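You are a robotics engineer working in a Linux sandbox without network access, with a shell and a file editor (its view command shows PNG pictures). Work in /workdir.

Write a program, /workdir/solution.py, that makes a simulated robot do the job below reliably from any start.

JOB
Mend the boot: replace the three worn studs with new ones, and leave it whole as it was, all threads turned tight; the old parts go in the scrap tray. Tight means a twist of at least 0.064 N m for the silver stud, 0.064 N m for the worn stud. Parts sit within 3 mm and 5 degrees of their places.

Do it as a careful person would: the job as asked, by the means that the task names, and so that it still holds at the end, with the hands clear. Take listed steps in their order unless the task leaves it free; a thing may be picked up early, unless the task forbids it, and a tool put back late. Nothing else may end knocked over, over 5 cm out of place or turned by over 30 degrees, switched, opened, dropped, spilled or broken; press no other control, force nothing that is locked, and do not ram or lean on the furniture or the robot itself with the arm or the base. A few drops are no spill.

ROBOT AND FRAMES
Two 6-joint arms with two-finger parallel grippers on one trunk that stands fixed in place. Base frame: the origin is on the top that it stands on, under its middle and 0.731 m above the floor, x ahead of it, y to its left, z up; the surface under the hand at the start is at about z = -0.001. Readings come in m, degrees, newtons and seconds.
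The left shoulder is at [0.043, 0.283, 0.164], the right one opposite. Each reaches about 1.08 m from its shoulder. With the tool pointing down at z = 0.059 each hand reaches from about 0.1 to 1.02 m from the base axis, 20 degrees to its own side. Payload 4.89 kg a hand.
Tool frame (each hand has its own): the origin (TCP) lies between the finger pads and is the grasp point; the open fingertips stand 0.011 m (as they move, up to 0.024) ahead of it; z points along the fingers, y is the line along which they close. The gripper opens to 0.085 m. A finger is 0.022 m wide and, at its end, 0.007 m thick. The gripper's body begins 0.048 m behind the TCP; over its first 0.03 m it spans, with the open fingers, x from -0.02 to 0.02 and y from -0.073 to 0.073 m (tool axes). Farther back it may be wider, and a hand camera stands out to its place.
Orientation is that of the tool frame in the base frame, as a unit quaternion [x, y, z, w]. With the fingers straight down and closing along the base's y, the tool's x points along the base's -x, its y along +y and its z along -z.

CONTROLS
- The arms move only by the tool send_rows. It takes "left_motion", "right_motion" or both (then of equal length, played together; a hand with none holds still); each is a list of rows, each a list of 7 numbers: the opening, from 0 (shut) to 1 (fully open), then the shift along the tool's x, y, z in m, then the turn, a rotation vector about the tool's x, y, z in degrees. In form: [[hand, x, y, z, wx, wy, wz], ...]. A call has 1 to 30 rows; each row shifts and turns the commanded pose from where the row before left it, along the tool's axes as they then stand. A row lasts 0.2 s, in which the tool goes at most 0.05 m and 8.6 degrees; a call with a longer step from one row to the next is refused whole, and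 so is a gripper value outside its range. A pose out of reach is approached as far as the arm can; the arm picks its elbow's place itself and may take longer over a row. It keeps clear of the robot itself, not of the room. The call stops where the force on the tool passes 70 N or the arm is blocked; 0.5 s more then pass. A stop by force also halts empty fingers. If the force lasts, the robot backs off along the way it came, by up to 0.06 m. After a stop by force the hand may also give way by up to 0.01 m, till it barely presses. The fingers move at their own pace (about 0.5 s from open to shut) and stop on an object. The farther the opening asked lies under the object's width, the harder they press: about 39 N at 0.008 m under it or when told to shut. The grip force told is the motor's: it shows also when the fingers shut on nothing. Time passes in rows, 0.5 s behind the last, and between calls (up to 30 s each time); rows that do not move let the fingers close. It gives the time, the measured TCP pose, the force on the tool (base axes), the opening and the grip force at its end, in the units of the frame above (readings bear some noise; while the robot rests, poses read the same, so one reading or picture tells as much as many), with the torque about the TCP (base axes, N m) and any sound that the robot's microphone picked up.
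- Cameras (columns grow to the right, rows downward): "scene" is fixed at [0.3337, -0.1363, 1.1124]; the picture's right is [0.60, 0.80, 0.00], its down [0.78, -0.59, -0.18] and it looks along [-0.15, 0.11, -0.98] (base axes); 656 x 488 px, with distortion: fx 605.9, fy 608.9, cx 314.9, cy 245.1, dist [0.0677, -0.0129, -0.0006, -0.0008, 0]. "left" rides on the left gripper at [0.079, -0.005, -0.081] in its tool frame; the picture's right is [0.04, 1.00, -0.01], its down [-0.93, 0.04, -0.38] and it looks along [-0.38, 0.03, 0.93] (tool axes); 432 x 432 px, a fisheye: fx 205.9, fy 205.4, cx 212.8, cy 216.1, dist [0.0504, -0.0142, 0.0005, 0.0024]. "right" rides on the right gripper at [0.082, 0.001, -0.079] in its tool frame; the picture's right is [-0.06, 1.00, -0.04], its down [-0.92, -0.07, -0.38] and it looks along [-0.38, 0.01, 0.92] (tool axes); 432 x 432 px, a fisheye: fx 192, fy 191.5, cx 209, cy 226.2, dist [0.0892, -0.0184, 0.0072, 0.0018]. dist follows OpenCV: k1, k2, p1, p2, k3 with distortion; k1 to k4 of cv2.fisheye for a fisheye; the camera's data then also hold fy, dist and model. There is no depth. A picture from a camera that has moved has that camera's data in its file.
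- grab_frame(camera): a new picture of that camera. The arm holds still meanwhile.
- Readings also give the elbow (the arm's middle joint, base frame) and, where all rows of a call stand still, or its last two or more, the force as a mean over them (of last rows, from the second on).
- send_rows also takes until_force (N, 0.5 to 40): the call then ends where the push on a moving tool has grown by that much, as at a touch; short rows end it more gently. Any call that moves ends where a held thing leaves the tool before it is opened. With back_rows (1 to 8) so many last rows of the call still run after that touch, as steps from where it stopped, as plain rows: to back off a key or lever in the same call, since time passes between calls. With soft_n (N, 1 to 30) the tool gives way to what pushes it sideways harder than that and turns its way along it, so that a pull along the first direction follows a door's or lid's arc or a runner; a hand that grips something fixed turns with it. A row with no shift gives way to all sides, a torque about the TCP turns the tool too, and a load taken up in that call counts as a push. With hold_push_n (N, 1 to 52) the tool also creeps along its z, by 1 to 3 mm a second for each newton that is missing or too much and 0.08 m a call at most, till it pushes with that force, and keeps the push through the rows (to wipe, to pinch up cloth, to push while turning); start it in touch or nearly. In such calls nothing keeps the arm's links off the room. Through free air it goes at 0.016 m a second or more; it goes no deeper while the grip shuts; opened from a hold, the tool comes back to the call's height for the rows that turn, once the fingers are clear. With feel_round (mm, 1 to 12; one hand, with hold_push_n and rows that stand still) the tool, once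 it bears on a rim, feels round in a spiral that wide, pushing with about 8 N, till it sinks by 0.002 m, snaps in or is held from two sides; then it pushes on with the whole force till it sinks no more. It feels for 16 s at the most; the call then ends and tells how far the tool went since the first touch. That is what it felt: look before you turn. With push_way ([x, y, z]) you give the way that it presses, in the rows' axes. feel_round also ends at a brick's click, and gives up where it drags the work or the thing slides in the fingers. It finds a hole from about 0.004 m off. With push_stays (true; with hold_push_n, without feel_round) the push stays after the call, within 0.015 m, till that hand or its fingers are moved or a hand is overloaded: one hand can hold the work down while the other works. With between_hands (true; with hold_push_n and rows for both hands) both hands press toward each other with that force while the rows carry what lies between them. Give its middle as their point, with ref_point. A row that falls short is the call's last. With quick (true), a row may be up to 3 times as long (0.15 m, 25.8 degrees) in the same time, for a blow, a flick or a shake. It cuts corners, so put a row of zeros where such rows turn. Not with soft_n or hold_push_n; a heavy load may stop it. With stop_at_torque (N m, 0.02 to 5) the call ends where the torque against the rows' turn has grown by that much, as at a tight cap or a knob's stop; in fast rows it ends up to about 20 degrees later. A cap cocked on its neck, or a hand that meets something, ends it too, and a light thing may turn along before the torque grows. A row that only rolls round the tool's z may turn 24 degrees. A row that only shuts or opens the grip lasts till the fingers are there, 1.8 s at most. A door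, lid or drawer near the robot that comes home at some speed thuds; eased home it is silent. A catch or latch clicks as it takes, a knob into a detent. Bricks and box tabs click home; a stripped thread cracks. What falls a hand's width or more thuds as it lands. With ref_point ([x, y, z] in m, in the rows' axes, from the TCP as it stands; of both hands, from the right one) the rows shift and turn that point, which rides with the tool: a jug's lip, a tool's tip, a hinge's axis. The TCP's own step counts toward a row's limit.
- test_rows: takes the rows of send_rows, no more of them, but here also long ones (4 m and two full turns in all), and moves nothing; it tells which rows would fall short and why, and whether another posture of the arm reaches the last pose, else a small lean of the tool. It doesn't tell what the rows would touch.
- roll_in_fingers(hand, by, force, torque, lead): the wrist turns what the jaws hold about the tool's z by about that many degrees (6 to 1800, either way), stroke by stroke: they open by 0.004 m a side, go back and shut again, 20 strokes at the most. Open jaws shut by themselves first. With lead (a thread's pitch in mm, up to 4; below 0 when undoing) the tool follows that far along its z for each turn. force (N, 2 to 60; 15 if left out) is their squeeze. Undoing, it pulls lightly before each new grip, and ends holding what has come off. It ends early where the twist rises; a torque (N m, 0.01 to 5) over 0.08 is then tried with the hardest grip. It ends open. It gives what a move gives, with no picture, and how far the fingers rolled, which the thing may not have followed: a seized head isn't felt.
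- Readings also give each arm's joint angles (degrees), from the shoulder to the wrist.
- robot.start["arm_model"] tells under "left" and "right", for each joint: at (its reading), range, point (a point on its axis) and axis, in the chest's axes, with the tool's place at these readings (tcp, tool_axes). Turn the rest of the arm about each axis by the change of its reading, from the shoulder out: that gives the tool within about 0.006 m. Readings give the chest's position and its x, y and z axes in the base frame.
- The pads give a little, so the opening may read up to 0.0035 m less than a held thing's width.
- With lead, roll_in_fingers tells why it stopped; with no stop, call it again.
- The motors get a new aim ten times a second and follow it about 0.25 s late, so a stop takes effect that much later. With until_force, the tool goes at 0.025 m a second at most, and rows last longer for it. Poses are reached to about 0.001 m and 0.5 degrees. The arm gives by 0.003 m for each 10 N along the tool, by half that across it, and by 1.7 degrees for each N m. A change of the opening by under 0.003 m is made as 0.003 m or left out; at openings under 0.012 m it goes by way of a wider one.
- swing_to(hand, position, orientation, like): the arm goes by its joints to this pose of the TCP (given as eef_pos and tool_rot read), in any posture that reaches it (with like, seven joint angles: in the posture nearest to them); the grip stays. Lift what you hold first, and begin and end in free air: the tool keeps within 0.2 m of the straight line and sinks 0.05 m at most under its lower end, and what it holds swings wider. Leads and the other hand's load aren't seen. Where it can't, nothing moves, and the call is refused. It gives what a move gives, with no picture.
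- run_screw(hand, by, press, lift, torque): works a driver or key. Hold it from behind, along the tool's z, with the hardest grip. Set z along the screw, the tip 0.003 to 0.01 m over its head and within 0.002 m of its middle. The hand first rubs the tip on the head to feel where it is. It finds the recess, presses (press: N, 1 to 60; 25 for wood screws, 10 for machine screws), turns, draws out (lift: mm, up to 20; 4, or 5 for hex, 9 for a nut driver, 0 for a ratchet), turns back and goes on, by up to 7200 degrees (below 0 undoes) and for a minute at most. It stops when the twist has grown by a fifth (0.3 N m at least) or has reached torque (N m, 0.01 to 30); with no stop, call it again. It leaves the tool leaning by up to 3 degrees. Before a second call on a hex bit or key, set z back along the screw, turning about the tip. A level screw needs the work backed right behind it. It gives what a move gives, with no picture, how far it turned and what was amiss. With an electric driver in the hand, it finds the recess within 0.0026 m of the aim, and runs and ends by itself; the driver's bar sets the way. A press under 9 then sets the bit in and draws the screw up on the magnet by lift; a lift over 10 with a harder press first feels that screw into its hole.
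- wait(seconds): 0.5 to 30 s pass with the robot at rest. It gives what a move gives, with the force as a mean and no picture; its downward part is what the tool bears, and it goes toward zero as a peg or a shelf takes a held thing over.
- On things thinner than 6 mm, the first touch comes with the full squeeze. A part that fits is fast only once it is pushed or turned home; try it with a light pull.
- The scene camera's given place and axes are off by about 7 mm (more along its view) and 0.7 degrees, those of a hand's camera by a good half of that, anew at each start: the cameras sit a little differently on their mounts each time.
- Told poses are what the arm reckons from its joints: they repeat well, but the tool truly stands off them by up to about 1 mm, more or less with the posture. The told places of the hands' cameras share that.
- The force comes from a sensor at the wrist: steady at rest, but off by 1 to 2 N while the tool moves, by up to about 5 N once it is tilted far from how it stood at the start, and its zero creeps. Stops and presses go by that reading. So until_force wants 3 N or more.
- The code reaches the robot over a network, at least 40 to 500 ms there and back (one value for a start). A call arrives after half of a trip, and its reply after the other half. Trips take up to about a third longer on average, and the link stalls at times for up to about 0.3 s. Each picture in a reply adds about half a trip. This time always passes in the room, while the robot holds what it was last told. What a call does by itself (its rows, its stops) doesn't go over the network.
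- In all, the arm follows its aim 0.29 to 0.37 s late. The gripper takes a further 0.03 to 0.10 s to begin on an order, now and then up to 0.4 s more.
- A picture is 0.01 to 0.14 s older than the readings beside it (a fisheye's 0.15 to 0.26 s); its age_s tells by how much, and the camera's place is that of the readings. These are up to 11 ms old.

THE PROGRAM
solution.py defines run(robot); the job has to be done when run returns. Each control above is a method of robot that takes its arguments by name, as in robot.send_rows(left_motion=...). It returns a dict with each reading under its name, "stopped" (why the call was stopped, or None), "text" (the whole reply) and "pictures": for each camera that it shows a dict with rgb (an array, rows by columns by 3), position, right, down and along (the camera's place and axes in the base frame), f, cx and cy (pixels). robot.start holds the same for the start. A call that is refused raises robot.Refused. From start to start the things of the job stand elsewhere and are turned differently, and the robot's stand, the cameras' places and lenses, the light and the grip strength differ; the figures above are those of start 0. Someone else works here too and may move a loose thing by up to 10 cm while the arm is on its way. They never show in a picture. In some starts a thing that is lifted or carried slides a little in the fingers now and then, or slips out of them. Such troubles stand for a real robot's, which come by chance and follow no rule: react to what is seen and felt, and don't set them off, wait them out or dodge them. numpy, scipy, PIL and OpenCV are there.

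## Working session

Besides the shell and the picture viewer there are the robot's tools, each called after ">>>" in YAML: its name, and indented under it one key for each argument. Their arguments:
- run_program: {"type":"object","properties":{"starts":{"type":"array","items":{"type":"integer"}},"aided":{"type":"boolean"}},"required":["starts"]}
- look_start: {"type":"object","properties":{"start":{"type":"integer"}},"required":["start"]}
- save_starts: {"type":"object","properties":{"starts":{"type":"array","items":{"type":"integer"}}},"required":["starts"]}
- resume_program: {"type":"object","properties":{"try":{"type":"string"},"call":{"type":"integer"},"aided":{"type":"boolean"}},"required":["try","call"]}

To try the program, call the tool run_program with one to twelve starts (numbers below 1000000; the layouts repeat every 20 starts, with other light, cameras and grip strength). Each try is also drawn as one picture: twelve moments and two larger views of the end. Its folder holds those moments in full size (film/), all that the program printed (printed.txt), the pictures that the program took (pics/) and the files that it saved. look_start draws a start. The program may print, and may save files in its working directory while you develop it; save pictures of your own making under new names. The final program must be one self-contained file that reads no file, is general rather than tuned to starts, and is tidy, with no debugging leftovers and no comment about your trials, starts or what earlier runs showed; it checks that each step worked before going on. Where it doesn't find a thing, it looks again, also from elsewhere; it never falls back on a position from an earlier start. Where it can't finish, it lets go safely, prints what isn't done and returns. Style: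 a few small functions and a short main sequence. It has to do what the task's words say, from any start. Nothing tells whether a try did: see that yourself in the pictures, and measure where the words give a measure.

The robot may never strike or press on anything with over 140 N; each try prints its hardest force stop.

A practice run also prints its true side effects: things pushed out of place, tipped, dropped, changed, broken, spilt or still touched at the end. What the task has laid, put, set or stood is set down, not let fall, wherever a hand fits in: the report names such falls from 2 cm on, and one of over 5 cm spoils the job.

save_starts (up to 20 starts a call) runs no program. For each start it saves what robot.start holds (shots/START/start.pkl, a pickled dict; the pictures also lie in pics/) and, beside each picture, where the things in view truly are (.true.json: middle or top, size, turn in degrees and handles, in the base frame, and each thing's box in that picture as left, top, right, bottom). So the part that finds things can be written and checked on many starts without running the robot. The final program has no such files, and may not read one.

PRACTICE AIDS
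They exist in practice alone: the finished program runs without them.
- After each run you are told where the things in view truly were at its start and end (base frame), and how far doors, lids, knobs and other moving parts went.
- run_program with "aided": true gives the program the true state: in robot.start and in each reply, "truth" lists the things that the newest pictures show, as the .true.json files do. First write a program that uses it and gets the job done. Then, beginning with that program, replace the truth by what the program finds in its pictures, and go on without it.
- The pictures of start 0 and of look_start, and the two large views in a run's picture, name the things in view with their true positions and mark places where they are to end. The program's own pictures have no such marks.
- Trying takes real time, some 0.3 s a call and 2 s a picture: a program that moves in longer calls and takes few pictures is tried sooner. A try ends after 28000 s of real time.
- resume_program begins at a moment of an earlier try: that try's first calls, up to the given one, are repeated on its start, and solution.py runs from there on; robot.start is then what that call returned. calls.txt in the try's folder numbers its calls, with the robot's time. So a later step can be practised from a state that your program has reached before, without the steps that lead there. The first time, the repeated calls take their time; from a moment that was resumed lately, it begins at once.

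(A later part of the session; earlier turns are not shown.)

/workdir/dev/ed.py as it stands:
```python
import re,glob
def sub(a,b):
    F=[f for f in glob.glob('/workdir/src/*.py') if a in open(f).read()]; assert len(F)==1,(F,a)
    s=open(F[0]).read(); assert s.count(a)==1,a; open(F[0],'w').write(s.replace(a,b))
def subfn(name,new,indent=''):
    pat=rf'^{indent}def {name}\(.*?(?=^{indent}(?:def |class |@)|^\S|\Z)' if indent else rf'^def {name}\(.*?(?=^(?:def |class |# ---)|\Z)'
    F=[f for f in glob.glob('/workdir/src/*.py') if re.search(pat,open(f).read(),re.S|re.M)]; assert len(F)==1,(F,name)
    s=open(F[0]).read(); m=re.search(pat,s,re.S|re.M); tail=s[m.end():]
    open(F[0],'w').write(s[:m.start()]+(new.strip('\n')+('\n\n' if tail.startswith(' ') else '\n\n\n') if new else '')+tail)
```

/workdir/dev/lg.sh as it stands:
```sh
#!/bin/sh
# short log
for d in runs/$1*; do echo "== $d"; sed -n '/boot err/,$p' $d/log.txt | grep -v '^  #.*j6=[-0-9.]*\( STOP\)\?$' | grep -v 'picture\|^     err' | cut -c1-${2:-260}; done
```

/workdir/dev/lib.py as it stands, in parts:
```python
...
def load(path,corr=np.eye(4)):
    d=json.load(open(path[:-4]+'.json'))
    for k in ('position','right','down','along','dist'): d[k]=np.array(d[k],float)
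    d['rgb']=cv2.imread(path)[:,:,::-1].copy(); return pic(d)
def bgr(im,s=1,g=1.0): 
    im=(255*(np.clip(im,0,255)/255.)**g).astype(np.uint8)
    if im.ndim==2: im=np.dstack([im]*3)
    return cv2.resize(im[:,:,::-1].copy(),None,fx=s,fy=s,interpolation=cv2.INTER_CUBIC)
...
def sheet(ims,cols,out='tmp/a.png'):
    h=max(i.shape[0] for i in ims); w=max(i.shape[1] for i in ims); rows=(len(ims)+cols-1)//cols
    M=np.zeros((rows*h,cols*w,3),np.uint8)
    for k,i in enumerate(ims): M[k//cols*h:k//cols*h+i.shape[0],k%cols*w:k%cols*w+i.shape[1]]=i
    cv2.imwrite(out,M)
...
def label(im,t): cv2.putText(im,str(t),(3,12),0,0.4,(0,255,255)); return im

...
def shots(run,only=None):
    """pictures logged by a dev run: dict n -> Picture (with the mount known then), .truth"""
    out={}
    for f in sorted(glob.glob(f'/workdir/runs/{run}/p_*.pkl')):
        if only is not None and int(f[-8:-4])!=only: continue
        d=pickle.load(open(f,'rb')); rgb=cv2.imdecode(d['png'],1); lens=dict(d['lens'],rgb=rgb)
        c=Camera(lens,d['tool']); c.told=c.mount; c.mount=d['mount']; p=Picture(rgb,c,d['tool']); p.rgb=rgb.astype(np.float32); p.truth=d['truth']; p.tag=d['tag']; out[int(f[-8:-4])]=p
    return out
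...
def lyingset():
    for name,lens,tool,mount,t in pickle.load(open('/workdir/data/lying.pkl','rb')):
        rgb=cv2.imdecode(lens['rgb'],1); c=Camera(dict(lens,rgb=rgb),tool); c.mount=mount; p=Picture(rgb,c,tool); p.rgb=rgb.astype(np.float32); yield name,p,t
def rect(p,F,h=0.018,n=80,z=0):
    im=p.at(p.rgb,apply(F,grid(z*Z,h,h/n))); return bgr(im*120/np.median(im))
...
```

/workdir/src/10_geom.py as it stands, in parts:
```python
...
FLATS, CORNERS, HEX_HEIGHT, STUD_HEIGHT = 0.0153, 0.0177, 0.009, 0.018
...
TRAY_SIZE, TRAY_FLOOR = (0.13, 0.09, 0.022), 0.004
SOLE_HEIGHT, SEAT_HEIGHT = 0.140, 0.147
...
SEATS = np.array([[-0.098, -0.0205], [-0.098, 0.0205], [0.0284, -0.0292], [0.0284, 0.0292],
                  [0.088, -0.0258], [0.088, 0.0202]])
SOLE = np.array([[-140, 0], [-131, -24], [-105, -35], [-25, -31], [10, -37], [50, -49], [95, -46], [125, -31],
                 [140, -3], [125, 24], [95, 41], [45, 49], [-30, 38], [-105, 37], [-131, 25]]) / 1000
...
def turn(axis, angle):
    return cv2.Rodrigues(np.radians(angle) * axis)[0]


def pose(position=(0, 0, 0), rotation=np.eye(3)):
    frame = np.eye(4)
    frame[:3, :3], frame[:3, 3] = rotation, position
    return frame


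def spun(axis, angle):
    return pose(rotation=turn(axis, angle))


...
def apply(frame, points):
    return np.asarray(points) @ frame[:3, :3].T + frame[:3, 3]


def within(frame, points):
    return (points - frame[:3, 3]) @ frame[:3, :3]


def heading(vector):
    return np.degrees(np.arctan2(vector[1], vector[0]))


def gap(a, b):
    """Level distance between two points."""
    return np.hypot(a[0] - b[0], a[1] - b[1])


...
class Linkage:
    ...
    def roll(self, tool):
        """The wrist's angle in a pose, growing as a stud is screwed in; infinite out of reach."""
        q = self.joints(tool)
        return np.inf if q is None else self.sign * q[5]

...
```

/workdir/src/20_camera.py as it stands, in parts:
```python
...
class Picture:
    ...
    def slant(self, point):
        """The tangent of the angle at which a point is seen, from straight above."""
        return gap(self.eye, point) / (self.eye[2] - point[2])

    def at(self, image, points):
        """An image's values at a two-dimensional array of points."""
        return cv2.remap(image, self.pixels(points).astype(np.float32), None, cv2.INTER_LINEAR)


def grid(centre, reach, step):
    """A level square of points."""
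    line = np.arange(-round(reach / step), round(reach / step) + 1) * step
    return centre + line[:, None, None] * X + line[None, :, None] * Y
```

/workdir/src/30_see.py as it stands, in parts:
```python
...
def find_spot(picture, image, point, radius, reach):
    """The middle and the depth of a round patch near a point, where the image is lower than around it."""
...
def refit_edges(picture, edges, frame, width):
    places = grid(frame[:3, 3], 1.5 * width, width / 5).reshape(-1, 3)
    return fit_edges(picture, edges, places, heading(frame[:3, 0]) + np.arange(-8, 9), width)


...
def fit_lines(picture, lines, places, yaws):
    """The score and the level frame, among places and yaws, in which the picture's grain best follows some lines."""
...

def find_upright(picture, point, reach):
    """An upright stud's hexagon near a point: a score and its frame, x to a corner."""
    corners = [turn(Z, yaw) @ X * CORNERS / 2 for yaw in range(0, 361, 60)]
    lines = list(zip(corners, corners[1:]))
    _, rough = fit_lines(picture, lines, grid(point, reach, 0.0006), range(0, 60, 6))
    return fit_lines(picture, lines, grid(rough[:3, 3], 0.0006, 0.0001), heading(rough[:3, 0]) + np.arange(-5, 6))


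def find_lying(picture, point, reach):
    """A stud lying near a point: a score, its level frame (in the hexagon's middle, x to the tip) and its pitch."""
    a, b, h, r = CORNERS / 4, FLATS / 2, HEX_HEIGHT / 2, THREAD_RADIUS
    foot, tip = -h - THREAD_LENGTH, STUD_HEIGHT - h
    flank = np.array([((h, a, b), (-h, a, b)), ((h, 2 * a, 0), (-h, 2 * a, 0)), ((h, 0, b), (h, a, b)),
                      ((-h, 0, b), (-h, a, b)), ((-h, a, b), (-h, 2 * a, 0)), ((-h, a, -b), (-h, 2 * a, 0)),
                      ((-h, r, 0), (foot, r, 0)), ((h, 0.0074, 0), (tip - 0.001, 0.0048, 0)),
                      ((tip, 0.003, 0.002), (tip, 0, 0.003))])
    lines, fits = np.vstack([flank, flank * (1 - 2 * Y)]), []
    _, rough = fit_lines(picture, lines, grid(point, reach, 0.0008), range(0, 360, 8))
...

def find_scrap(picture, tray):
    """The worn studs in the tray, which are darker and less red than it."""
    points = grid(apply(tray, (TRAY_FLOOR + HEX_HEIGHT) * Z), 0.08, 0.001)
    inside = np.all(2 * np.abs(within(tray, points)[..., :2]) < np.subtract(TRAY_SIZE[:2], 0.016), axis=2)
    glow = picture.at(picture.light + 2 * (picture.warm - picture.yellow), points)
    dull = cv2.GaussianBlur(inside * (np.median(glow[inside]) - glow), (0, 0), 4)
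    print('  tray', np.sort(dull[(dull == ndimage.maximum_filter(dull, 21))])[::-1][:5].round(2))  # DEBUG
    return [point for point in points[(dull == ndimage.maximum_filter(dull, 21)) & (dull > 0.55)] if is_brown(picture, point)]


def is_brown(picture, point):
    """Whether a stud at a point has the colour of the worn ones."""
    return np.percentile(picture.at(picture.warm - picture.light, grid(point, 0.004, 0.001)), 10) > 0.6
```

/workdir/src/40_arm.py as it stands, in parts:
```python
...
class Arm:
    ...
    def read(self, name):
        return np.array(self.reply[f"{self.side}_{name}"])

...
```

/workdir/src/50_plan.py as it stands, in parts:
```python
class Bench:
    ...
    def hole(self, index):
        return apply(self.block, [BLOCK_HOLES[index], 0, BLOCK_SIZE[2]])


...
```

```bash
cd /workdir && dev/lg.sh 026_start3 | grep 'examine\|pick\|width\|Setback' | head -30; echo; dev/lg.sh 026_start9 | grep 'examine\|pick\|width\|Setback\|new\|mouth\|pushed\|turned\|tight ' | head -60; grep -B14 'thread did not' runs/026_start9/log.txt | cut -c1-170 | head -24
```

```text
Setback: the seat is not empty, or no new stud is at hand
  examine [ 0.0939 -0.068   0.0039] 40 0 0.7 0.03
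  examine [ 0.3451 -0.1738  0.0079] 32 90 0.4 0.07
  examine [0.1812 0.0525 0.0039] -114 0 0.32 0.06
  examine [0.0819 0.3835 0.0039] 18 90 0.35 0.29
  examine [0.0852 0.3856 0.0039] 15 90 0.4 0.28
  examine [0.08   0.3958 0.0039] 44 90 0.39 0.33
  examine [0.0959 0.3998 0.0039] 53 90 0.4 0.35
  examine [0.106  0.3819 0.0039] 85 21 0.35 0.21
  examine [0.104  0.375  0.0039] 10 90 0.63 0.27
  examine [ 0.256  -0.0703  0.0039] -117 0 0.2 0.11
  examine [ 0.1411 -0.2054  0.0039] -168 0 0.83 0.02
  examine [ 0.1411 -0.2054  0.0039] -168 0 0.84 0.01
  pick 20.0 yaw -180 cost 0 touch -0.0
  width 0.0176
  examine [ 0.0939 -0.068   0.0039] 40 0 0.76 0.01
  pick 15.0 yaw 90 cost 1.88 touch -0.0004
  width 0.0125
Setback: the stud was missed
  examine [ 0.0903 -0.0657  0.0039] 37 90 0.14 0.03
  examine [ 0.0845 -0.1456  0.0039] -17 0 0.81 0.06
  examine [ 0.0845 -0.1456  0.0039] -17 0 0.84 0.0
  pick 20.0 yaw -180 cost 0 touch -0.0004
  width 0.0176

  examine [ 0.2286 -0.3402  0.0069] 83 0 0.67 0.05
  examine [ 0.2284 -0.3402  0.0069] 83 0 0.75 0.01
  pick 20.0 yaw -180 cost 0 touch -0.0005
  width 0.0176
Setback: stopped in row 5 (left hand): the held thing left the tool; the commanded pose is now the measured one
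  examine [ 0.2696 -0.1673  0.0249] -92 21 0.22 0.07
  examine [ 0.2494 -0.2607  0.0249] 9 90 0.23 0.03
  examine [ 0.185  -0.1757  0.0069] -147 0 0.7 0.02
  examine [ 0.299  -0.3389  0.0069] -3 0 0.73 0.03
  examine [ 0.2988 -0.3386  0.0069] -6 0 0.74 0.0
  pick 0.0 yaw -180 cost 1.36 touch -0.0005
  width 0.0176
  examine [ 0.2794 -0.3597  0.0069] 2 0 0.66 0.01
  pick 20.0 yaw -180 cost 0 touch -0.0002
  width 0.0176
  examine [ 0.185  -0.1755  0.0069] -149 0 0.67 0.0
  pick 20.0 yaw -180 cost 0 touch -0.0003
  width 0.0176
  new [0.0011 0.0024 0.009 ] 0.76
  mouth 0.0007004942534599434
  pushed 0.0
  turned -0.0015
  tight -1.09
  new [ 0.0006 -0.0037  0.009 ] 0.59
  mouth 0.00010049049416868683
  pushed 0.0
  turned 0.0001
Setback: the thread did not take
  examine [ 0.4334 -0.0021  0.0069] -43 0 0.78 0.03
  examine [ 0.4334 -0.0021  0.0069] -43 0 0.76 0.0
  pick 60.0 yaw 0 cost 0.3 touch -0.0002
  width 0.0176
Setback: stopped in row 3 (left hand): the held thing left the tool; the commanded pose is now the measured one
  examine [ 0.4418 -0.0102  0.0069] 52 90 0.51 0.04
  examine [ 0.4391 -0.0041  0.0069] -46 21 0.64 0.05
  pick 15.0 yaw -180 cost 1.0 touch -0.0002
  width 0.0176
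  examine [ 0.46   -0.0297  0.0069] -60 0 0.65 0.01
  pick 20.0 yaw -180 cost 0 touch -0.0002
  width 0.0176
  new [0.0004 0.0003 0.009 ] 0.69
  mouth 0.0007004998052191069
  pushed -0.0016
  turned -0.0026
  tight -0.78
  new [0.0013 0.0009 0.009 ] 0.65
  mouth -9.950742930500689e-05
  pushed 0.0
  turned -0.001
  tight -0.84
  tight -0.01
  tight -0.01
  tight -0.01
  new [ 0.0006 -0.0037  0.009 ] 0.59
  #393 t=739.2/659 l17  p=[0.261, -0.2204, 0.0686] F=[0.15, 0.01, 0.07] Tz=0.01 w=0.0244 gf=0.0 j6=152.9
  #394 t=742.1/661 l10 {'until_force': 3.5} p=[0.2614, -0.2206, 0.0429] F=[0.1, 0.3, 0.3] Tz=0.01 w=0.0244 gf=0.1 j6=152.9
  #395 t=743.8/662 l3  p=[0.2614, -0.2206, 0.0429] F=[-0.13, 0.35, 0.53] Tz=0.0 w=0.0176 gf=33.8 j6=152.9
  #396 t=745.3/663 l3  p=[0.2612, -0.2204, 0.0675] F=[-0.1, 0.2, -0.5] Tz=-0.01 w=0.0176 gf=34.1 j6=152.9
  #398 t=750.9/668 l22  p=[0.3518, 0.0127, 0.2038] F=[0.03, 0.56, -0.14] Tz=0.01 w=0.0176 gf=34.3 j6=169.2
  #399 t=754.5/672 l14 {'until_force': 3.5} p=[0.3518, 0.0127, 0.1779] F=[-0.4, 0.2, 0.7] Tz=-0.01 w=0.0176 gf=33.6 j6=169.1 STOP
  mouth 0.00010049049416868683
  #400 t=756.4/674 l5 {'hold_push_n': 4} p=[0.3519, 0.0127, 0.1779] F=[-0.89, 0.69, 3.41] Tz=0.0 w=0.0176 gf=34.2 j6=169.1
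  pushed 0.0
  #401 t=760.6/678 l15 {'hold_push_n': 4} p=[0.3523, 0.0122, 0.178] F=[1.6, -0.4, 4.9] Tz=0.02 w=0.0176 gf=34.3 j6=-165.4
  turned 0.0001
  #402 t=762.1/680 l3  p=[0.3521, 0.0123, 0.1792] F=[0.19, 0.29, 0.01] Tz=0.0 w=0.0176 gf=34.3 j6=-165.1
  pull 0.2 0.0012
Setback: the thread did not take
```

```bash
cd /workdir && grep -h -A2 '  mouth' runs/026*/log.txt >/dev/null; for d in runs/026*; do echo $d $(grep -h '  mouth\|  pushed\|  turned\|  tight' $d/log.txt | awk '{printf "%s %.1f ", substr($1,1,2), ($1=="tight")?$2:$2*1000}'); done; grep -h 'twist\|  tight' runs/026_start13/log.txt | awk '{printf "%s ", ($1=="tight")?"\n":$2"/"substr($4,5)}'; grep 'search/take' runs/026_start4/log.txt | grep -v examine | tr '\n' ' '
```

```text
runs/026_start1 mo -0.7 pu 0.0 tu -0.9 ti -0.8 mo -0.6 pu 0.0 tu -0.2 ti -0.9
runs/026_start11 mo -0.4 pu 0.0 tu -0.6 ti -0.7 mo -0.9 pu -0.1 tu -1.8 ti -1.0
runs/026_start13 mo 1.5 pu -0.5 tu -1.5 ti -0.8 mo 0.1 pu 0.0 tu -1.8 ti -1.6 mo 1.2 pu 0.0 tu -0.4 ti -1.2 ti -0.0 ti -0.0 ti -0.0
runs/026_start14 mo 0.6 pu 0.0 tu -1.0 ti -0.8 mo 0.5 pu -2.1 tu -2.9 ti -0.8 mo -1.0 pu 0.0 tu -0.8 ti -0.8 ti -0.0 ti -0.0 ti -0.0
runs/026_start3 mo -0.1 pu -0.1 tu -1.1 ti -0.8 mo -1.2 pu 0.0 tu -0.6 ti -0.8 mo -0.9 pu 0.0 tu -1.0 ti -0.8 ti -0.0 ti -0.0 ti -0.0
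runs/026_start4 mo 0.0 pu 0.0 tu -1.0 ti -0.8 mo 0.2 pu 0.0 tu -2.1 ti -0.8
runs/026_start5
runs/026_start7
runs/026_start8 mo -2.1 pu 0.0 tu -0.8 ti -0.8
runs/026_start9 mo 0.7 pu 0.0 tu -1.5 ti -1.1 mo 0.1 pu 0.0 tu 0.1 mo 0.7 pu -1.6 tu -2.6 ti -0.8 mo -0.1 pu 0.0 tu -1.0 ti -0.8 ti -0.0 ti -0.0 ti -0.0
0.11/52 0.09/52 0.09/52 0.09/52 0.29/56 
 0.02/52 -0.01/52 0.01/52 0.01/52 0.02/52 0.01/52 0.0/52 0.0/52 0.01/52 0.0/52 0.02/52 0.03/52 0.02/52 -0.01/52 0.02/52 0.01/52 0.06/52 0.06/52 0.08/52 0.1/52 0.09/52 0.12/52 0.26/56 
 -0.01/52 0.02/52 0.0/52 -0.01/52 -0.03/52 -0.01/52 -0.01/52 0.0/52 0.0/52 -0.02/52 0.01/52 0.0/52 0.0/52 -0.01/52 -0.02/52 -0.03/52 0.09/52 0.07/52 0.03/52 0.04/52 0.21/56 
 0.25/56 
 0.23/56 
 0.29/56 
   #90 picture search/take_stock   #443 picture search/take_stock   #459 picture search/take_stock 
```

```bash
cd /workdir && cat >> dev/lib.py <<'EOF'
def tagged(runs,pred):
    for run in sorted(glob.glob('/workdir/runs/'+runs)):
        for f in sorted(glob.glob(run+'/p_*.pkl')):
            if pred(pickle.load(open(f,'rb'))['tag']):
                n=int(f[-8:-4]); r=os.path.basename(run); yield f'{r}:{n}',shots(r,n)[n]
EOF
cat > tmp/t.py <<'EOF'
exec(open('dev/lib.py').read())
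import copy
for name,p in tagged('02[56]*',lambda t:t=='fit_new'):
    t=min((t for t in p.truth if t['name']=='silver stud' and t['centre'][2]<0.05),key=lambda t:gap(t['centre'],p.eye)); c=np.array(t['centre']); c[2]=t['foot_top_z'][0]+0.006+HEX_HEIGHT
    out=[]
    for im in (p.light,p.warm,p.warm*0.5,p.light-p.warm):
        q=copy.copy(p); q.light=im; s,F=find_upright(q,c+[0.002,-0.001,0],0.005)
        out.append('%.2f %5.1f %5.1f %3d |'%(s,*(F[:2,3]-c[:2])*1000,(heading(F[:3,0])-t['yaw'])%60-30))
    print(name.ljust(17),'%.2f'%p.slant(c),*out)
EOF
python3 tmp/t.py
```

```text
025_start0:218    0.01 0.73   0.3  -0.3  -1 | 0.74   0.3  -0.3   4 | 0.69   0.3  -0.3   4 | 0.74   0.3  -0.3  -1 |
025_start10:213   0.02 0.64   1.2   0.6   1 | 0.70   0.6  -0.2  -1 | 0.66   0.6  -0.2  -1 | 0.68  -0.2  -1.2   1 |
025_start12:242   0.01 0.67   0.3  -0.9   0 | 0.77  -0.4   0.0   0 | 0.72  -0.4   0.0   0 | 0.68  -1.0  -1.0   0 |
025_start18:219   0.06 0.72  -0.3  -0.6  -1 | 0.69  -0.4  -0.5   0 | 0.65  -0.4  -0.5   0 | 0.71  -0.4  -0.6  -1 |
025_start2:199    0.01 0.80  -0.7   0.8   0 | 0.76  -0.6   0.7   0 | 0.71  -0.6   0.7   0 | 0.80  -0.7   0.8   0 |
025_start6:287    0.01 0.68   1.2   1.0   5 | 0.70   0.8   0.6  -1 | 0.63   0.9   0.6   2 | 0.71   0.9   0.6   2 |
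026_start1:188    0.01 0.65   0.0  -0.1   0 | 0.68   0.0  -0.1   1 | 0.64  -0.1  -0.1   0 | 0.71  -0.1  -0.1   0 |
026_start1:295    0.01 0.56  -0.6  -3.0  -1 | 0.72   0.6  -0.3   0 | 0.66   0.5  -0.3   0 | 0.60   0.0   0.7  -4 |
026_start11:191   0.02 0.63   2.6  -2.8 -27 | 0.57  -0.7   1.7  20 | 0.51  -0.3   1.2  17 | 0.62  -1.7   2.1  29 |
026_start11:297   0.02 0.64  -2.8   0.6  -3 | 0.58   0.5  -0.3   1 | 0.55   0.5  -0.3   1 | 0.60  -1.1   3.0  13 |
026_start11:582   0.01 0.60  -2.1  -2.4  26 | 0.62  -1.4   1.9   0 | 0.55  -0.5   0.3   0 | 0.64  -2.1  -2.7  27 |
026_start11:625   0.01 0.55   1.1  -0.4   1 | 0.64  -0.5  -0.2  -1 | 0.58  -0.4  -0.2  -2 | 0.59   1.6   2.7  25 |
026_start11:668   0.01 0.57  -2.3   2.6  29 | 0.56   0.6  -2.0  -1 | 0.53  -0.5  -0.2   1 | 0.60  -2.3   2.8  28 |
026_start13:214   0.01 0.69  -0.1  -1.6   2 | 0.68  -0.2  -1.9  -1 | 0.62  -0.2  -1.8  -1 | 0.70   0.0  -1.6   1 |
026_start13:320   0.01 0.58  -0.1   1.0 -30 | 0.64   0.6  -1.0   0 | 0.61   0.6  -1.1   0 | 0.59  -0.1   1.0 -30 |
026_start13:444   0.01 0.80   0.5   0.0   0 | 0.76   0.5   0.0   0 | 0.71   0.5   0.0   0 | 0.81   0.5   0.0   0 |
026_start14:255   0.01 0.72  -0.3   0.0  -1 | 0.81  -0.3   0.0  -1 | 0.77  -0.3   0.0  -1 | 0.78  -0.3   0.0  -1 |
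026_start14:364   0.01 0.67  -0.3   0.6  -2 | 0.70   0.6  -0.4  -5 | 0.68  -0.1   0.2   1 | 0.73   0.6  -0.4  -5 |
026_start14:472   0.01 0.65  -0.2   0.4   0 | 0.75  -0.3   0.3   0 | 0.70  -0.3   0.3   0 | 0.70  -0.3   0.3   0 |
026_start3:151    0.01 0.64   1.0  -1.4  -2 | 0.70   0.8  -0.5   2 | 0.66   0.8  -0.5   2 | 0.69   1.0  -1.4  -2 |
026_start3:559    0.01 0.79   0.3   0.0   0 | 0.81   0.3   0.2   0 | 0.76   0.3   0.2   0 | 0.82   0.4   0.0   2 |
026_start3:667    0.02 0.77   0.2   0.4   1 | 0.80   0.2   0.4   1 | 0.77   0.2   0.4   1 | 0.79   0.2   0.4   1 |
026_start4:191    0.01 0.69   0.6   0.8   0 | 0.79   0.8   1.0   0 | 0.70   0.7   1.0   0 | 0.76   0.6   0.8   0 |
026_start4:300    0.01 0.65   1.2   0.0   1 | 0.79   1.2   0.1   0 | 0.71   1.2   0.1   0 | 0.76   1.1   0.1   0 |
026_start8:151    0.01 0.59   0.8   0.0   3 | 0.64   1.0   0.2   1 | 0.60  -0.5  -1.4   0 | 0.58   0.3  -0.5   1 |
026_start9:283    0.02 0.75   0.7   0.5  -1 | 0.76   0.6   0.6   0 | 0.72   0.6   0.6   0 | 0.78   0.7   0.5  -1 |
026_start9:391    0.04 0.59   0.5  -3.6  27 | 0.70  -1.1   1.1  -4 | 0.62  -1.0   1.1  -4 | 0.65   0.6  -3.5  28 |
026_start9:547    0.02 0.67  -0.1  -0.1   0 | 0.71   0.0  -0.4  -1 | 0.66   0.0  -0.2  -1 | 0.70  -0.1  -0.1   0 |
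026_start9:655    0.01 0.67   0.1   1.3  -1 | 0.71   0.5  -0.3   0 | 0.65   0.5  -0.3   0 | 0.68   0.2   1.2  -2 |
```

```bash
cd /workdir && cat > tmp/t.py <<'EOF'
exec(open('dev/lib.py').read())
ims=[]
for name,p in tagged('026*',lambda t:t=='fit_new'):
    if name.split('start')[1] not in ('1:295','11:191','11:297','11:582','13:214','13:320','8:151','9:391','3:559'): continue
    t=min((t for t in p.truth if t['name']=='silver stud' and t['centre'][2]<0.05),key=lambda t:gap(t['centre'],p.eye)); c=np.array(t['centre']); c[2]=t['foot_top_z'][0]+0.006+HEX_HEIGHT
    G=grid(c,0.018,0.018/80)
    ims.append(label(np.vstack([rect(p,pose(c)),bgr(p.at(p.warm,G)*250+40)]),name[9:]+f" t{t['tilt']}"))
sheet(ims,9)
EOF
python3 tmp/t.py
```

```text
(no output)
```

View /workdir/tmp/a.png

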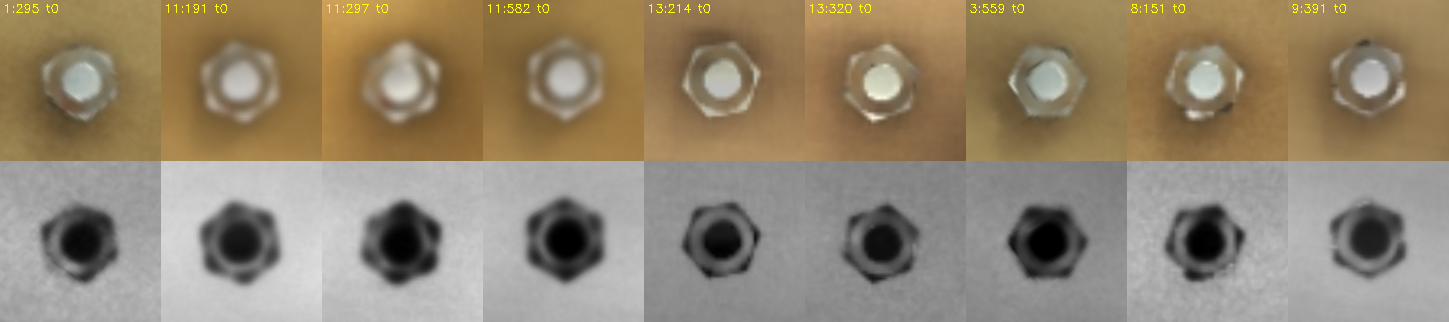

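```bash
cd /workdir && cat > tmp/t.py <<'EOF'
exec(open('dev/lib.py').read())
import copy
from multiprocessing import Pool
def ring(r,h,n): 
    c=[turn(Z,y)@X*r+h*Z for y in np.linspace(0,360,n+1)]; return list(zip(c,c[1:]))
def fu(picture,point,reach,lines):
    _, rough = fit_lines(picture, lines, grid(point, reach, 0.0006), range(0, 60, 6))
    return fit_lines(picture, lines, grid(rough[:3, 3], 0.0006, 0.0001), heading(rough[:3, 0]) + np.arange(-5, 6))
def sym(picture,point,reach,image):
    R=np.arange(0.002,0.0106,0.0007); A=np.arange(0,360,7.5); S=(R[:,None,None]*np.array([turn(Z,a)@X for a in A])).reshape(-1,3)
    for re,st in ((reach,0.0005),(0.0005,0.0001)):
        P=grid(point,re,st).reshape(-1,3); V=picture.at(image,P[:,None]+S).reshape(len(P),len(R),6,8)
        s=V.mean(2).var(axis=(1,2))/V.var(axis=(1,2,3)); point=P[s.argmax()]
    _,F=fit_lines(picture,ring(CORNERS/2,0,6),point,np.arange(0,60))
    return s.max(),F
H=ring(CORNERS/2,0,6)
def job(x):
    name,p=x
    c=[t for t in p.truth if t['name'].endswith('stud') and t['tilt']<10 and gap(t['centre'],p.eye)<0.012]
    if not c: return None
    t=c[0]; c=np.array(t['centre']); c[2]=t['foot_top_z'][0]+0.006+HEX_HEIGHT
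    kind=t['name'][:4]+('B' if c[2]<0.1 else 'S'); g=c+[0.002,-0.001,0]
    q=copy.copy(p); q.light=p.light-p.warm
    res=[fu(p,g,0.005,H),fu(p,g,0.005,H+ring(0.0043,0.008,12)),fu(q,g,0.005,H+ring(0.0043,0.008,12)),sym(p,g,0.005,p.light-p.warm)]
    return name,kind,p.slant(c),[(s,gap(F[:3,3],c)*1000,abs((heading(F[:3,0])-t['yaw'])%60-30)) for s,F in res]
with Pool(8) as P: R=[r for r in P.imap(job,tagged('02[56]*',lambda t:t=='fit_new' or 'inspect_seat' in t)) if r]
for k in ('silvB','silvS','wornS'):
    A=np.array([r[3] for r in R if r[1]==k]); print(k,len(A))
    for m in range(A.shape[1]): print('  ',m,'score',np.percentile(A[:,m,0],[0,5,50]).round(2),'pos',np.percentile(A[:,m,1],[50,90,98,100]).round(1),'yaw',np.percentile(A[:,m,2],[50,90,98,100]).round(0))
EOF
nproc; time python3 tmp/t.py
```

```text
2
silvB 29
   0 score [0.55 0.57 0.67] pos [1.  3.2 3.7 3.8] yaw [ 1. 27. 29. 30.]
   1 score [0.59 0.6  0.72] pos [0.7 1.2 1.4 1.6] yaw [ 1.  4. 14. 18.]
   2 score [0.61 0.64 0.76] pos [0.5 1.1 1.5 1.9] yaw [1. 2. 7. 8.]
   3 score [0.87 0.87 0.93] pos [0.6 1.  1.1 1.1] yaw [1. 3. 4. 5.]
silvS 213
   0 score [0.55 0.58 0.66] pos [1.6 3.4 3.8 4.4] yaw [ 5. 26. 29. 30.]
   1 score [0.49 0.55 0.66] pos [0.5 1.1 1.6 2.1] yaw [ 2.  4. 18. 27.]
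   2 score [0.52 0.58 0.71] pos [0.5 0.9 1.5 1.9] yaw [ 1.  3.  9. 30.]
   3 score [0.53 0.62 0.81] pos [0.5 0.9 1.2 1.4] yaw [ 1.  4.  7. 11.]
wornS 122
   0 score [0.85 0.91 0.95] pos [0.4 0.8 1.1 1.1] yaw [1. 1. 2. 2.]
   1 score [0.79 0.88 0.93] pos [0.4 0.8 1.1 1.3] yaw [1. 2. 2. 5.]
   2 score [0.82 0.88 0.94] pos [0.4 0.8 1.1 1.3] yaw [1. 2. 3. 4.]
   3 score [0.94 0.95 0.98] pos [0.5 0.9 1.1 1.2] yaw [1. 1. 2. 2.]
real	0m22.945s
user	0m40.980s
sys	0m4.336s
```

```bash
cd /workdir && cat > tmp/e.py <<'EOF'
exec(open('dev/ed.py').read())
subfn('find_upright','''
def find_upright(picture, point, reach):
    """An upright stud near a point: a score, and its frame on top of the hexagon, x to a corner.

    Its middle is where the picture is most alike in six sectors.
    """
    profile = [(r, 0, np.interp(r, (0.0045, 0.0075), (0.008, 0))) for r in np.arange(0.002, 0.0106, 0.0007)]
    skin = np.vstack([apply(spun(Z, yaw), profile) for yaw in np.arange(0, 360, 7.5)])
    for reach, step in ((reach, 0.0005), (0.0005, 0.0001)):
        places = grid(point, reach, step).reshape(-1, 3)
        sectors = picture.at(picture.light - picture.warm, places[:, None] + skin).reshape(len(places), 6, -1)
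        likeness = sectors.mean(axis=1).var(axis=1) / (sectors.var(axis=(1, 2)) + 1e-3)
        point = places[likeness.argmax()]
    corners = [turn(Z, yaw) @ X * CORNERS / 2 for yaw in range(0, 361, 60)]
    score, frame = fit_lines(picture, zip(corners, corners[1:]), point, range(60))
    return score * likeness.max(), frame
''')
subfn('find_scrap','''
def find_scrap(picture, tray):
    """The worn studs in the tray, whose hue is yellower than its red."""
    points = grid(apply(tray, (TRAY_FLOOR + HEX_HEIGHT) * Z), 0.08, 0.001)
    inside = np.all(2 * np.abs(within(tray, points)[..., :2]) < np.subtract(TRAY_SIZE[:2], 0.016), axis=2)
    warm, yellow = (cv2.GaussianBlur(picture.at(image, points), (0, 0), 3) for image in (picture.warm, picture.yellow))
    hue = yellow / np.maximum(warm, 0.3)
    hue = inside * (hue - np.median(hue[inside]))
    return [point for point in points[(hue == ndimage.maximum_filter(hue, 21)) & (hue > 0.24)] if is_brown(picture, point)]
''')
EOF
python3 tmp/e.py; cat > tmp/t.py <<'EOF'
exec(open('dev/lib.py').read())
from multiprocessing import Pool
def tboot(p):
    W=[t for t in p.truth if t['name'].endswith('stud') and t['centre'][2]>0.1 and t['tilt']<10]; B=[t for t in p.truth if t['name']=='rugby boot']
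    if not B or len(W)<4: return None
    z=min(t['foot_top_z'][0] for t in W)+0.006-SEAT_HEIGHT; C=np.array([t['centre'][:2] for t in W])
    f=lambda v:pose([v[0],v[1],z],turn(Z,v[2]))
    def r(v):
        S=apply(f(v),np.c_[SEATS,np.zeros(6)])[:,:2]; return np.concatenate([S[np.linalg.norm(S-c,axis=1).argmin()]-c for c in C])
    return f(optimize.least_squares(r,[*B[0]['centre'][:2],B[0]['yaw']]).x)
corners = np.column_stack([SOLE, np.full(len(SOLE), SOLE_HEIGHT)])
edges = [(a, b, 1) for a, b in zip(corners, np.roll(corners, -1, axis=0))]
edges += [((x + 0.011 * s, y - 0.005 * s, SEAT_HEIGHT), (x + 0.011 * s, y + 0.005 * s, SEAT_HEIGHT), -1) for x, y in SEATS for s in (-1, 1)]
def job(x):
    name,p=x; B=tboot(p)
    if B is None: return
    S=np.c_[SEATS,np.full(6,SEAT_HEIGHT)]; i=np.argmin([gap(s,p.eye) for s in apply(B,S)])
    G=B@pose([0.002,-0.0015,0],turn(Z,1.4)); t0=time.time()
    F,sc=refit_edges(p,edges,G,0.003); e=np.linalg.norm(apply(F,S)-apply(B,S),axis=1)*1000
    F2,sc2=refit_edges(p,edges,B@pose([0.012,-0.015,0],turn(Z,5)),0.003)
    seat=apply(F,S[i]); c=[t for t in p.truth if t['name'].endswith('stud') and gap(t['centre'],seat)<0.012]
    up=find_upright(p,seat+HEX_HEIGHT*Z,0.004); hole=find_spot(p,np.exp(p.light),seat,0.0028,0.004)
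    br=np.percentile(p.at(p.warm - p.light, grid(up[1][:3,3], 0.004, 0.001)), 10)
    bg=find_upright(p,apply(B,[-0.04,0,0.156]),0.004)[0]
    return c[0]['name'] if c else 'empty',[sc,sc2,e[i],e.max(),up[0],hole[1],br,bg,p.slant(seat)]
with Pool(2) as P: R=[r for r in P.imap(job,tagged('02[56]*',lambda t:'inspect_seat' in t)) if r]
print('score, moved score, err, errmax, upright, hole, brown, bg, slant')
for k in set(r[0] for r in R):
    A=np.array([r[1] for r in R if r[0]==k]); print(k,len(A)); print(np.percentile(A,[0,5,50,95,100],axis=0).round(2))
L=[(find_upright(p,np.array(t['centre'])+0.008*Z,0.01)[0]) for n,p,t in lyingset()]; print('lying',np.percentile(L,[50,90,100]))
EOF
time python3 tmp/t.py
```

```text
score, moved score, err, errmax, upright, hole, brown, bg, slant
empty 49
[[ 0.22  0.02  0.74  1.83  0.33  0.37 -0.26 -0.03  0.01]
 [ 0.27  0.03  1.05  2.68  0.37  0.42 -0.24 -0.01  0.01]
 [ 0.49  0.24  4.33  5.2   0.51  0.62 -0.1   0.    0.03]
 [ 0.59  0.36  5.76  9.98  0.67  0.83  0.01  0.03  0.04]
 [ 0.65  0.38  6.46 11.51  0.71  0.94  0.03  0.05  0.05]]
silver stud 213
[[ 0.21  0.02  0.13  1.23  0.06  0.   -0.57 -0.04  0.  ]
 [ 0.28  0.06  0.92  1.58  0.21  0.   -0.48 -0.    0.01]
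 [ 0.49  0.18  2.17  3.53  0.43  0.05 -0.27  0.    0.02]
 [ 0.68  0.34  4.59  6.79  0.61  0.13 -0.14  0.01  0.04]
 [ 0.84  0.43  7.12  9.03  0.66  0.19  0.09  0.06  0.05]]
worn stud 122
[[ 0.31  0.03  0.34  1.04  0.58  0.    1.23 -0.05  0.  ]
 [ 0.32  0.05  0.61  1.63  0.83  0.02  1.3  -0.01  0.01]
 [ 0.54  0.27  2.91  4.55  0.92  0.08  1.55  0.    0.02]
 [ 0.69  0.36  5.13  8.71  0.95  0.15  1.79  0.01  0.04]
 [ 0.83  0.39  5.94 10.68  0.96  0.19  1.89  0.06  0.04]]
lying [0.1451 0.2371 0.2997]
real	0m41.154s
user	1m0.873s
sys	0m6.798s
```

```bash
cd /workdir && python3 - <<'EOF'
s=open('tmp/t.py').read()
a=s.index('def tboot'); b=s.index('corners = np')
open('dev/lib.py','a').write(s[a:b])
EOF
cat > tmp/t.py <<'EOF'
exec(open('dev/lib.py').read())
from multiprocessing import Pool
def job(x):
    name,p=x; B=tboot(p)
    if B is None: return
    S=np.c_[SEATS,np.full(6,SEAT_HEIGHT)]; i=np.argmin([gap(s,p.eye) for s in apply(B,S)])
    true=apply(B,S[i]); seat=true+turn(Z,hash(name)%360)@X*0.005; c=[t for t in p.truth if t['name'].endswith('stud') and gap(t['centre'],true)<0.012]
    up=find_upright(p,seat+HEX_HEIGHT*Z,0.009); hole=find_spot(p,p.light,seat,0.0028,0.009); h2=find_spot(p,p.light-p.warm,seat,0.0035,0.009)
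    h3=find_spot(p,p.light-p.warm,up[1][:3,3]-HEX_HEIGHT*Z,0.0035,0.001)
    bg=max(find_upright(p,apply(B,q),0.009)[0] for q in ([-0.04,0,0.156],[*SEATS[i]*[1,2],0.156],[*SEATS[i]*[1,0],0.156]))
    return c[0]['name'] if c else 'empty',[up[0],gap(up[1][:3,3],true)*1000,hole[1],gap(hole[0],true)*1000,h2[1],gap(h2[0],true)*1000,h3[1],gap(h3[0],true)*1000,bg]
with Pool(2) as P: R=[r for r in P.imap(job,tagged('02[56]*',lambda t:'inspect_seat' in t)) if r]
for k in set(r[0] for r in R):
    A=np.array([r[1] for r in R if r[0]==k]); print(k,len(A)); print(np.percentile(A,[0,5,50,95,100],axis=0).round(2))
EOF
time python3 tmp/t.py
```

```text
silver stud 213
[[ 0.12  0.01  0.06  5.17  0.04  6.03  0.    0.28 -0.  ]
 [ 0.23  0.11  0.09  5.67  0.08  7.02  0.    0.97  0.01]
 [ 0.42  0.44  0.15  8.73  0.15  9.32  0.    2.8   0.04]
 [ 0.61  1.    0.28 10.21  0.26 10.51  0.    4.8   0.08]
 [ 0.67  1.48  0.39 10.88  0.37 15.85  0.    5.26  0.14]]
empty 49
[[0.43 0.22 0.73 0.08 1.09 0.13 1.09 0.13 0.01]
 [0.48 0.26 0.82 0.16 1.23 0.16 1.23 0.15 0.01]
 [0.54 0.54 1.1  0.55 1.68 0.55 1.68 0.55 0.03]
 [0.7  0.82 1.4  0.84 2.05 0.87 2.05 0.87 0.1 ]
 [0.71 0.89 1.48 0.95 2.19 1.03 2.19 1.03 0.16]]
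worn stud 122
[[ 0.8   0.04  0.15  4.66  0.11  3.75  0.    1.12 -0.  ]
 [ 0.87  0.13  0.2   5.33  0.14  4.53  0.    1.79  0.  ]
 [ 0.92  0.44  0.31  6.04  0.24  5.32  0.    3.54  0.02]
 [ 0.95  0.87  0.43  6.5   0.35  5.95  0.    4.35  0.06]
 [ 0.96  1.04  0.49  7.05  0.4   6.35  0.    4.68  0.07]]
real	0m54.392s
user	1m34.602s
sys	0m12.252s
```

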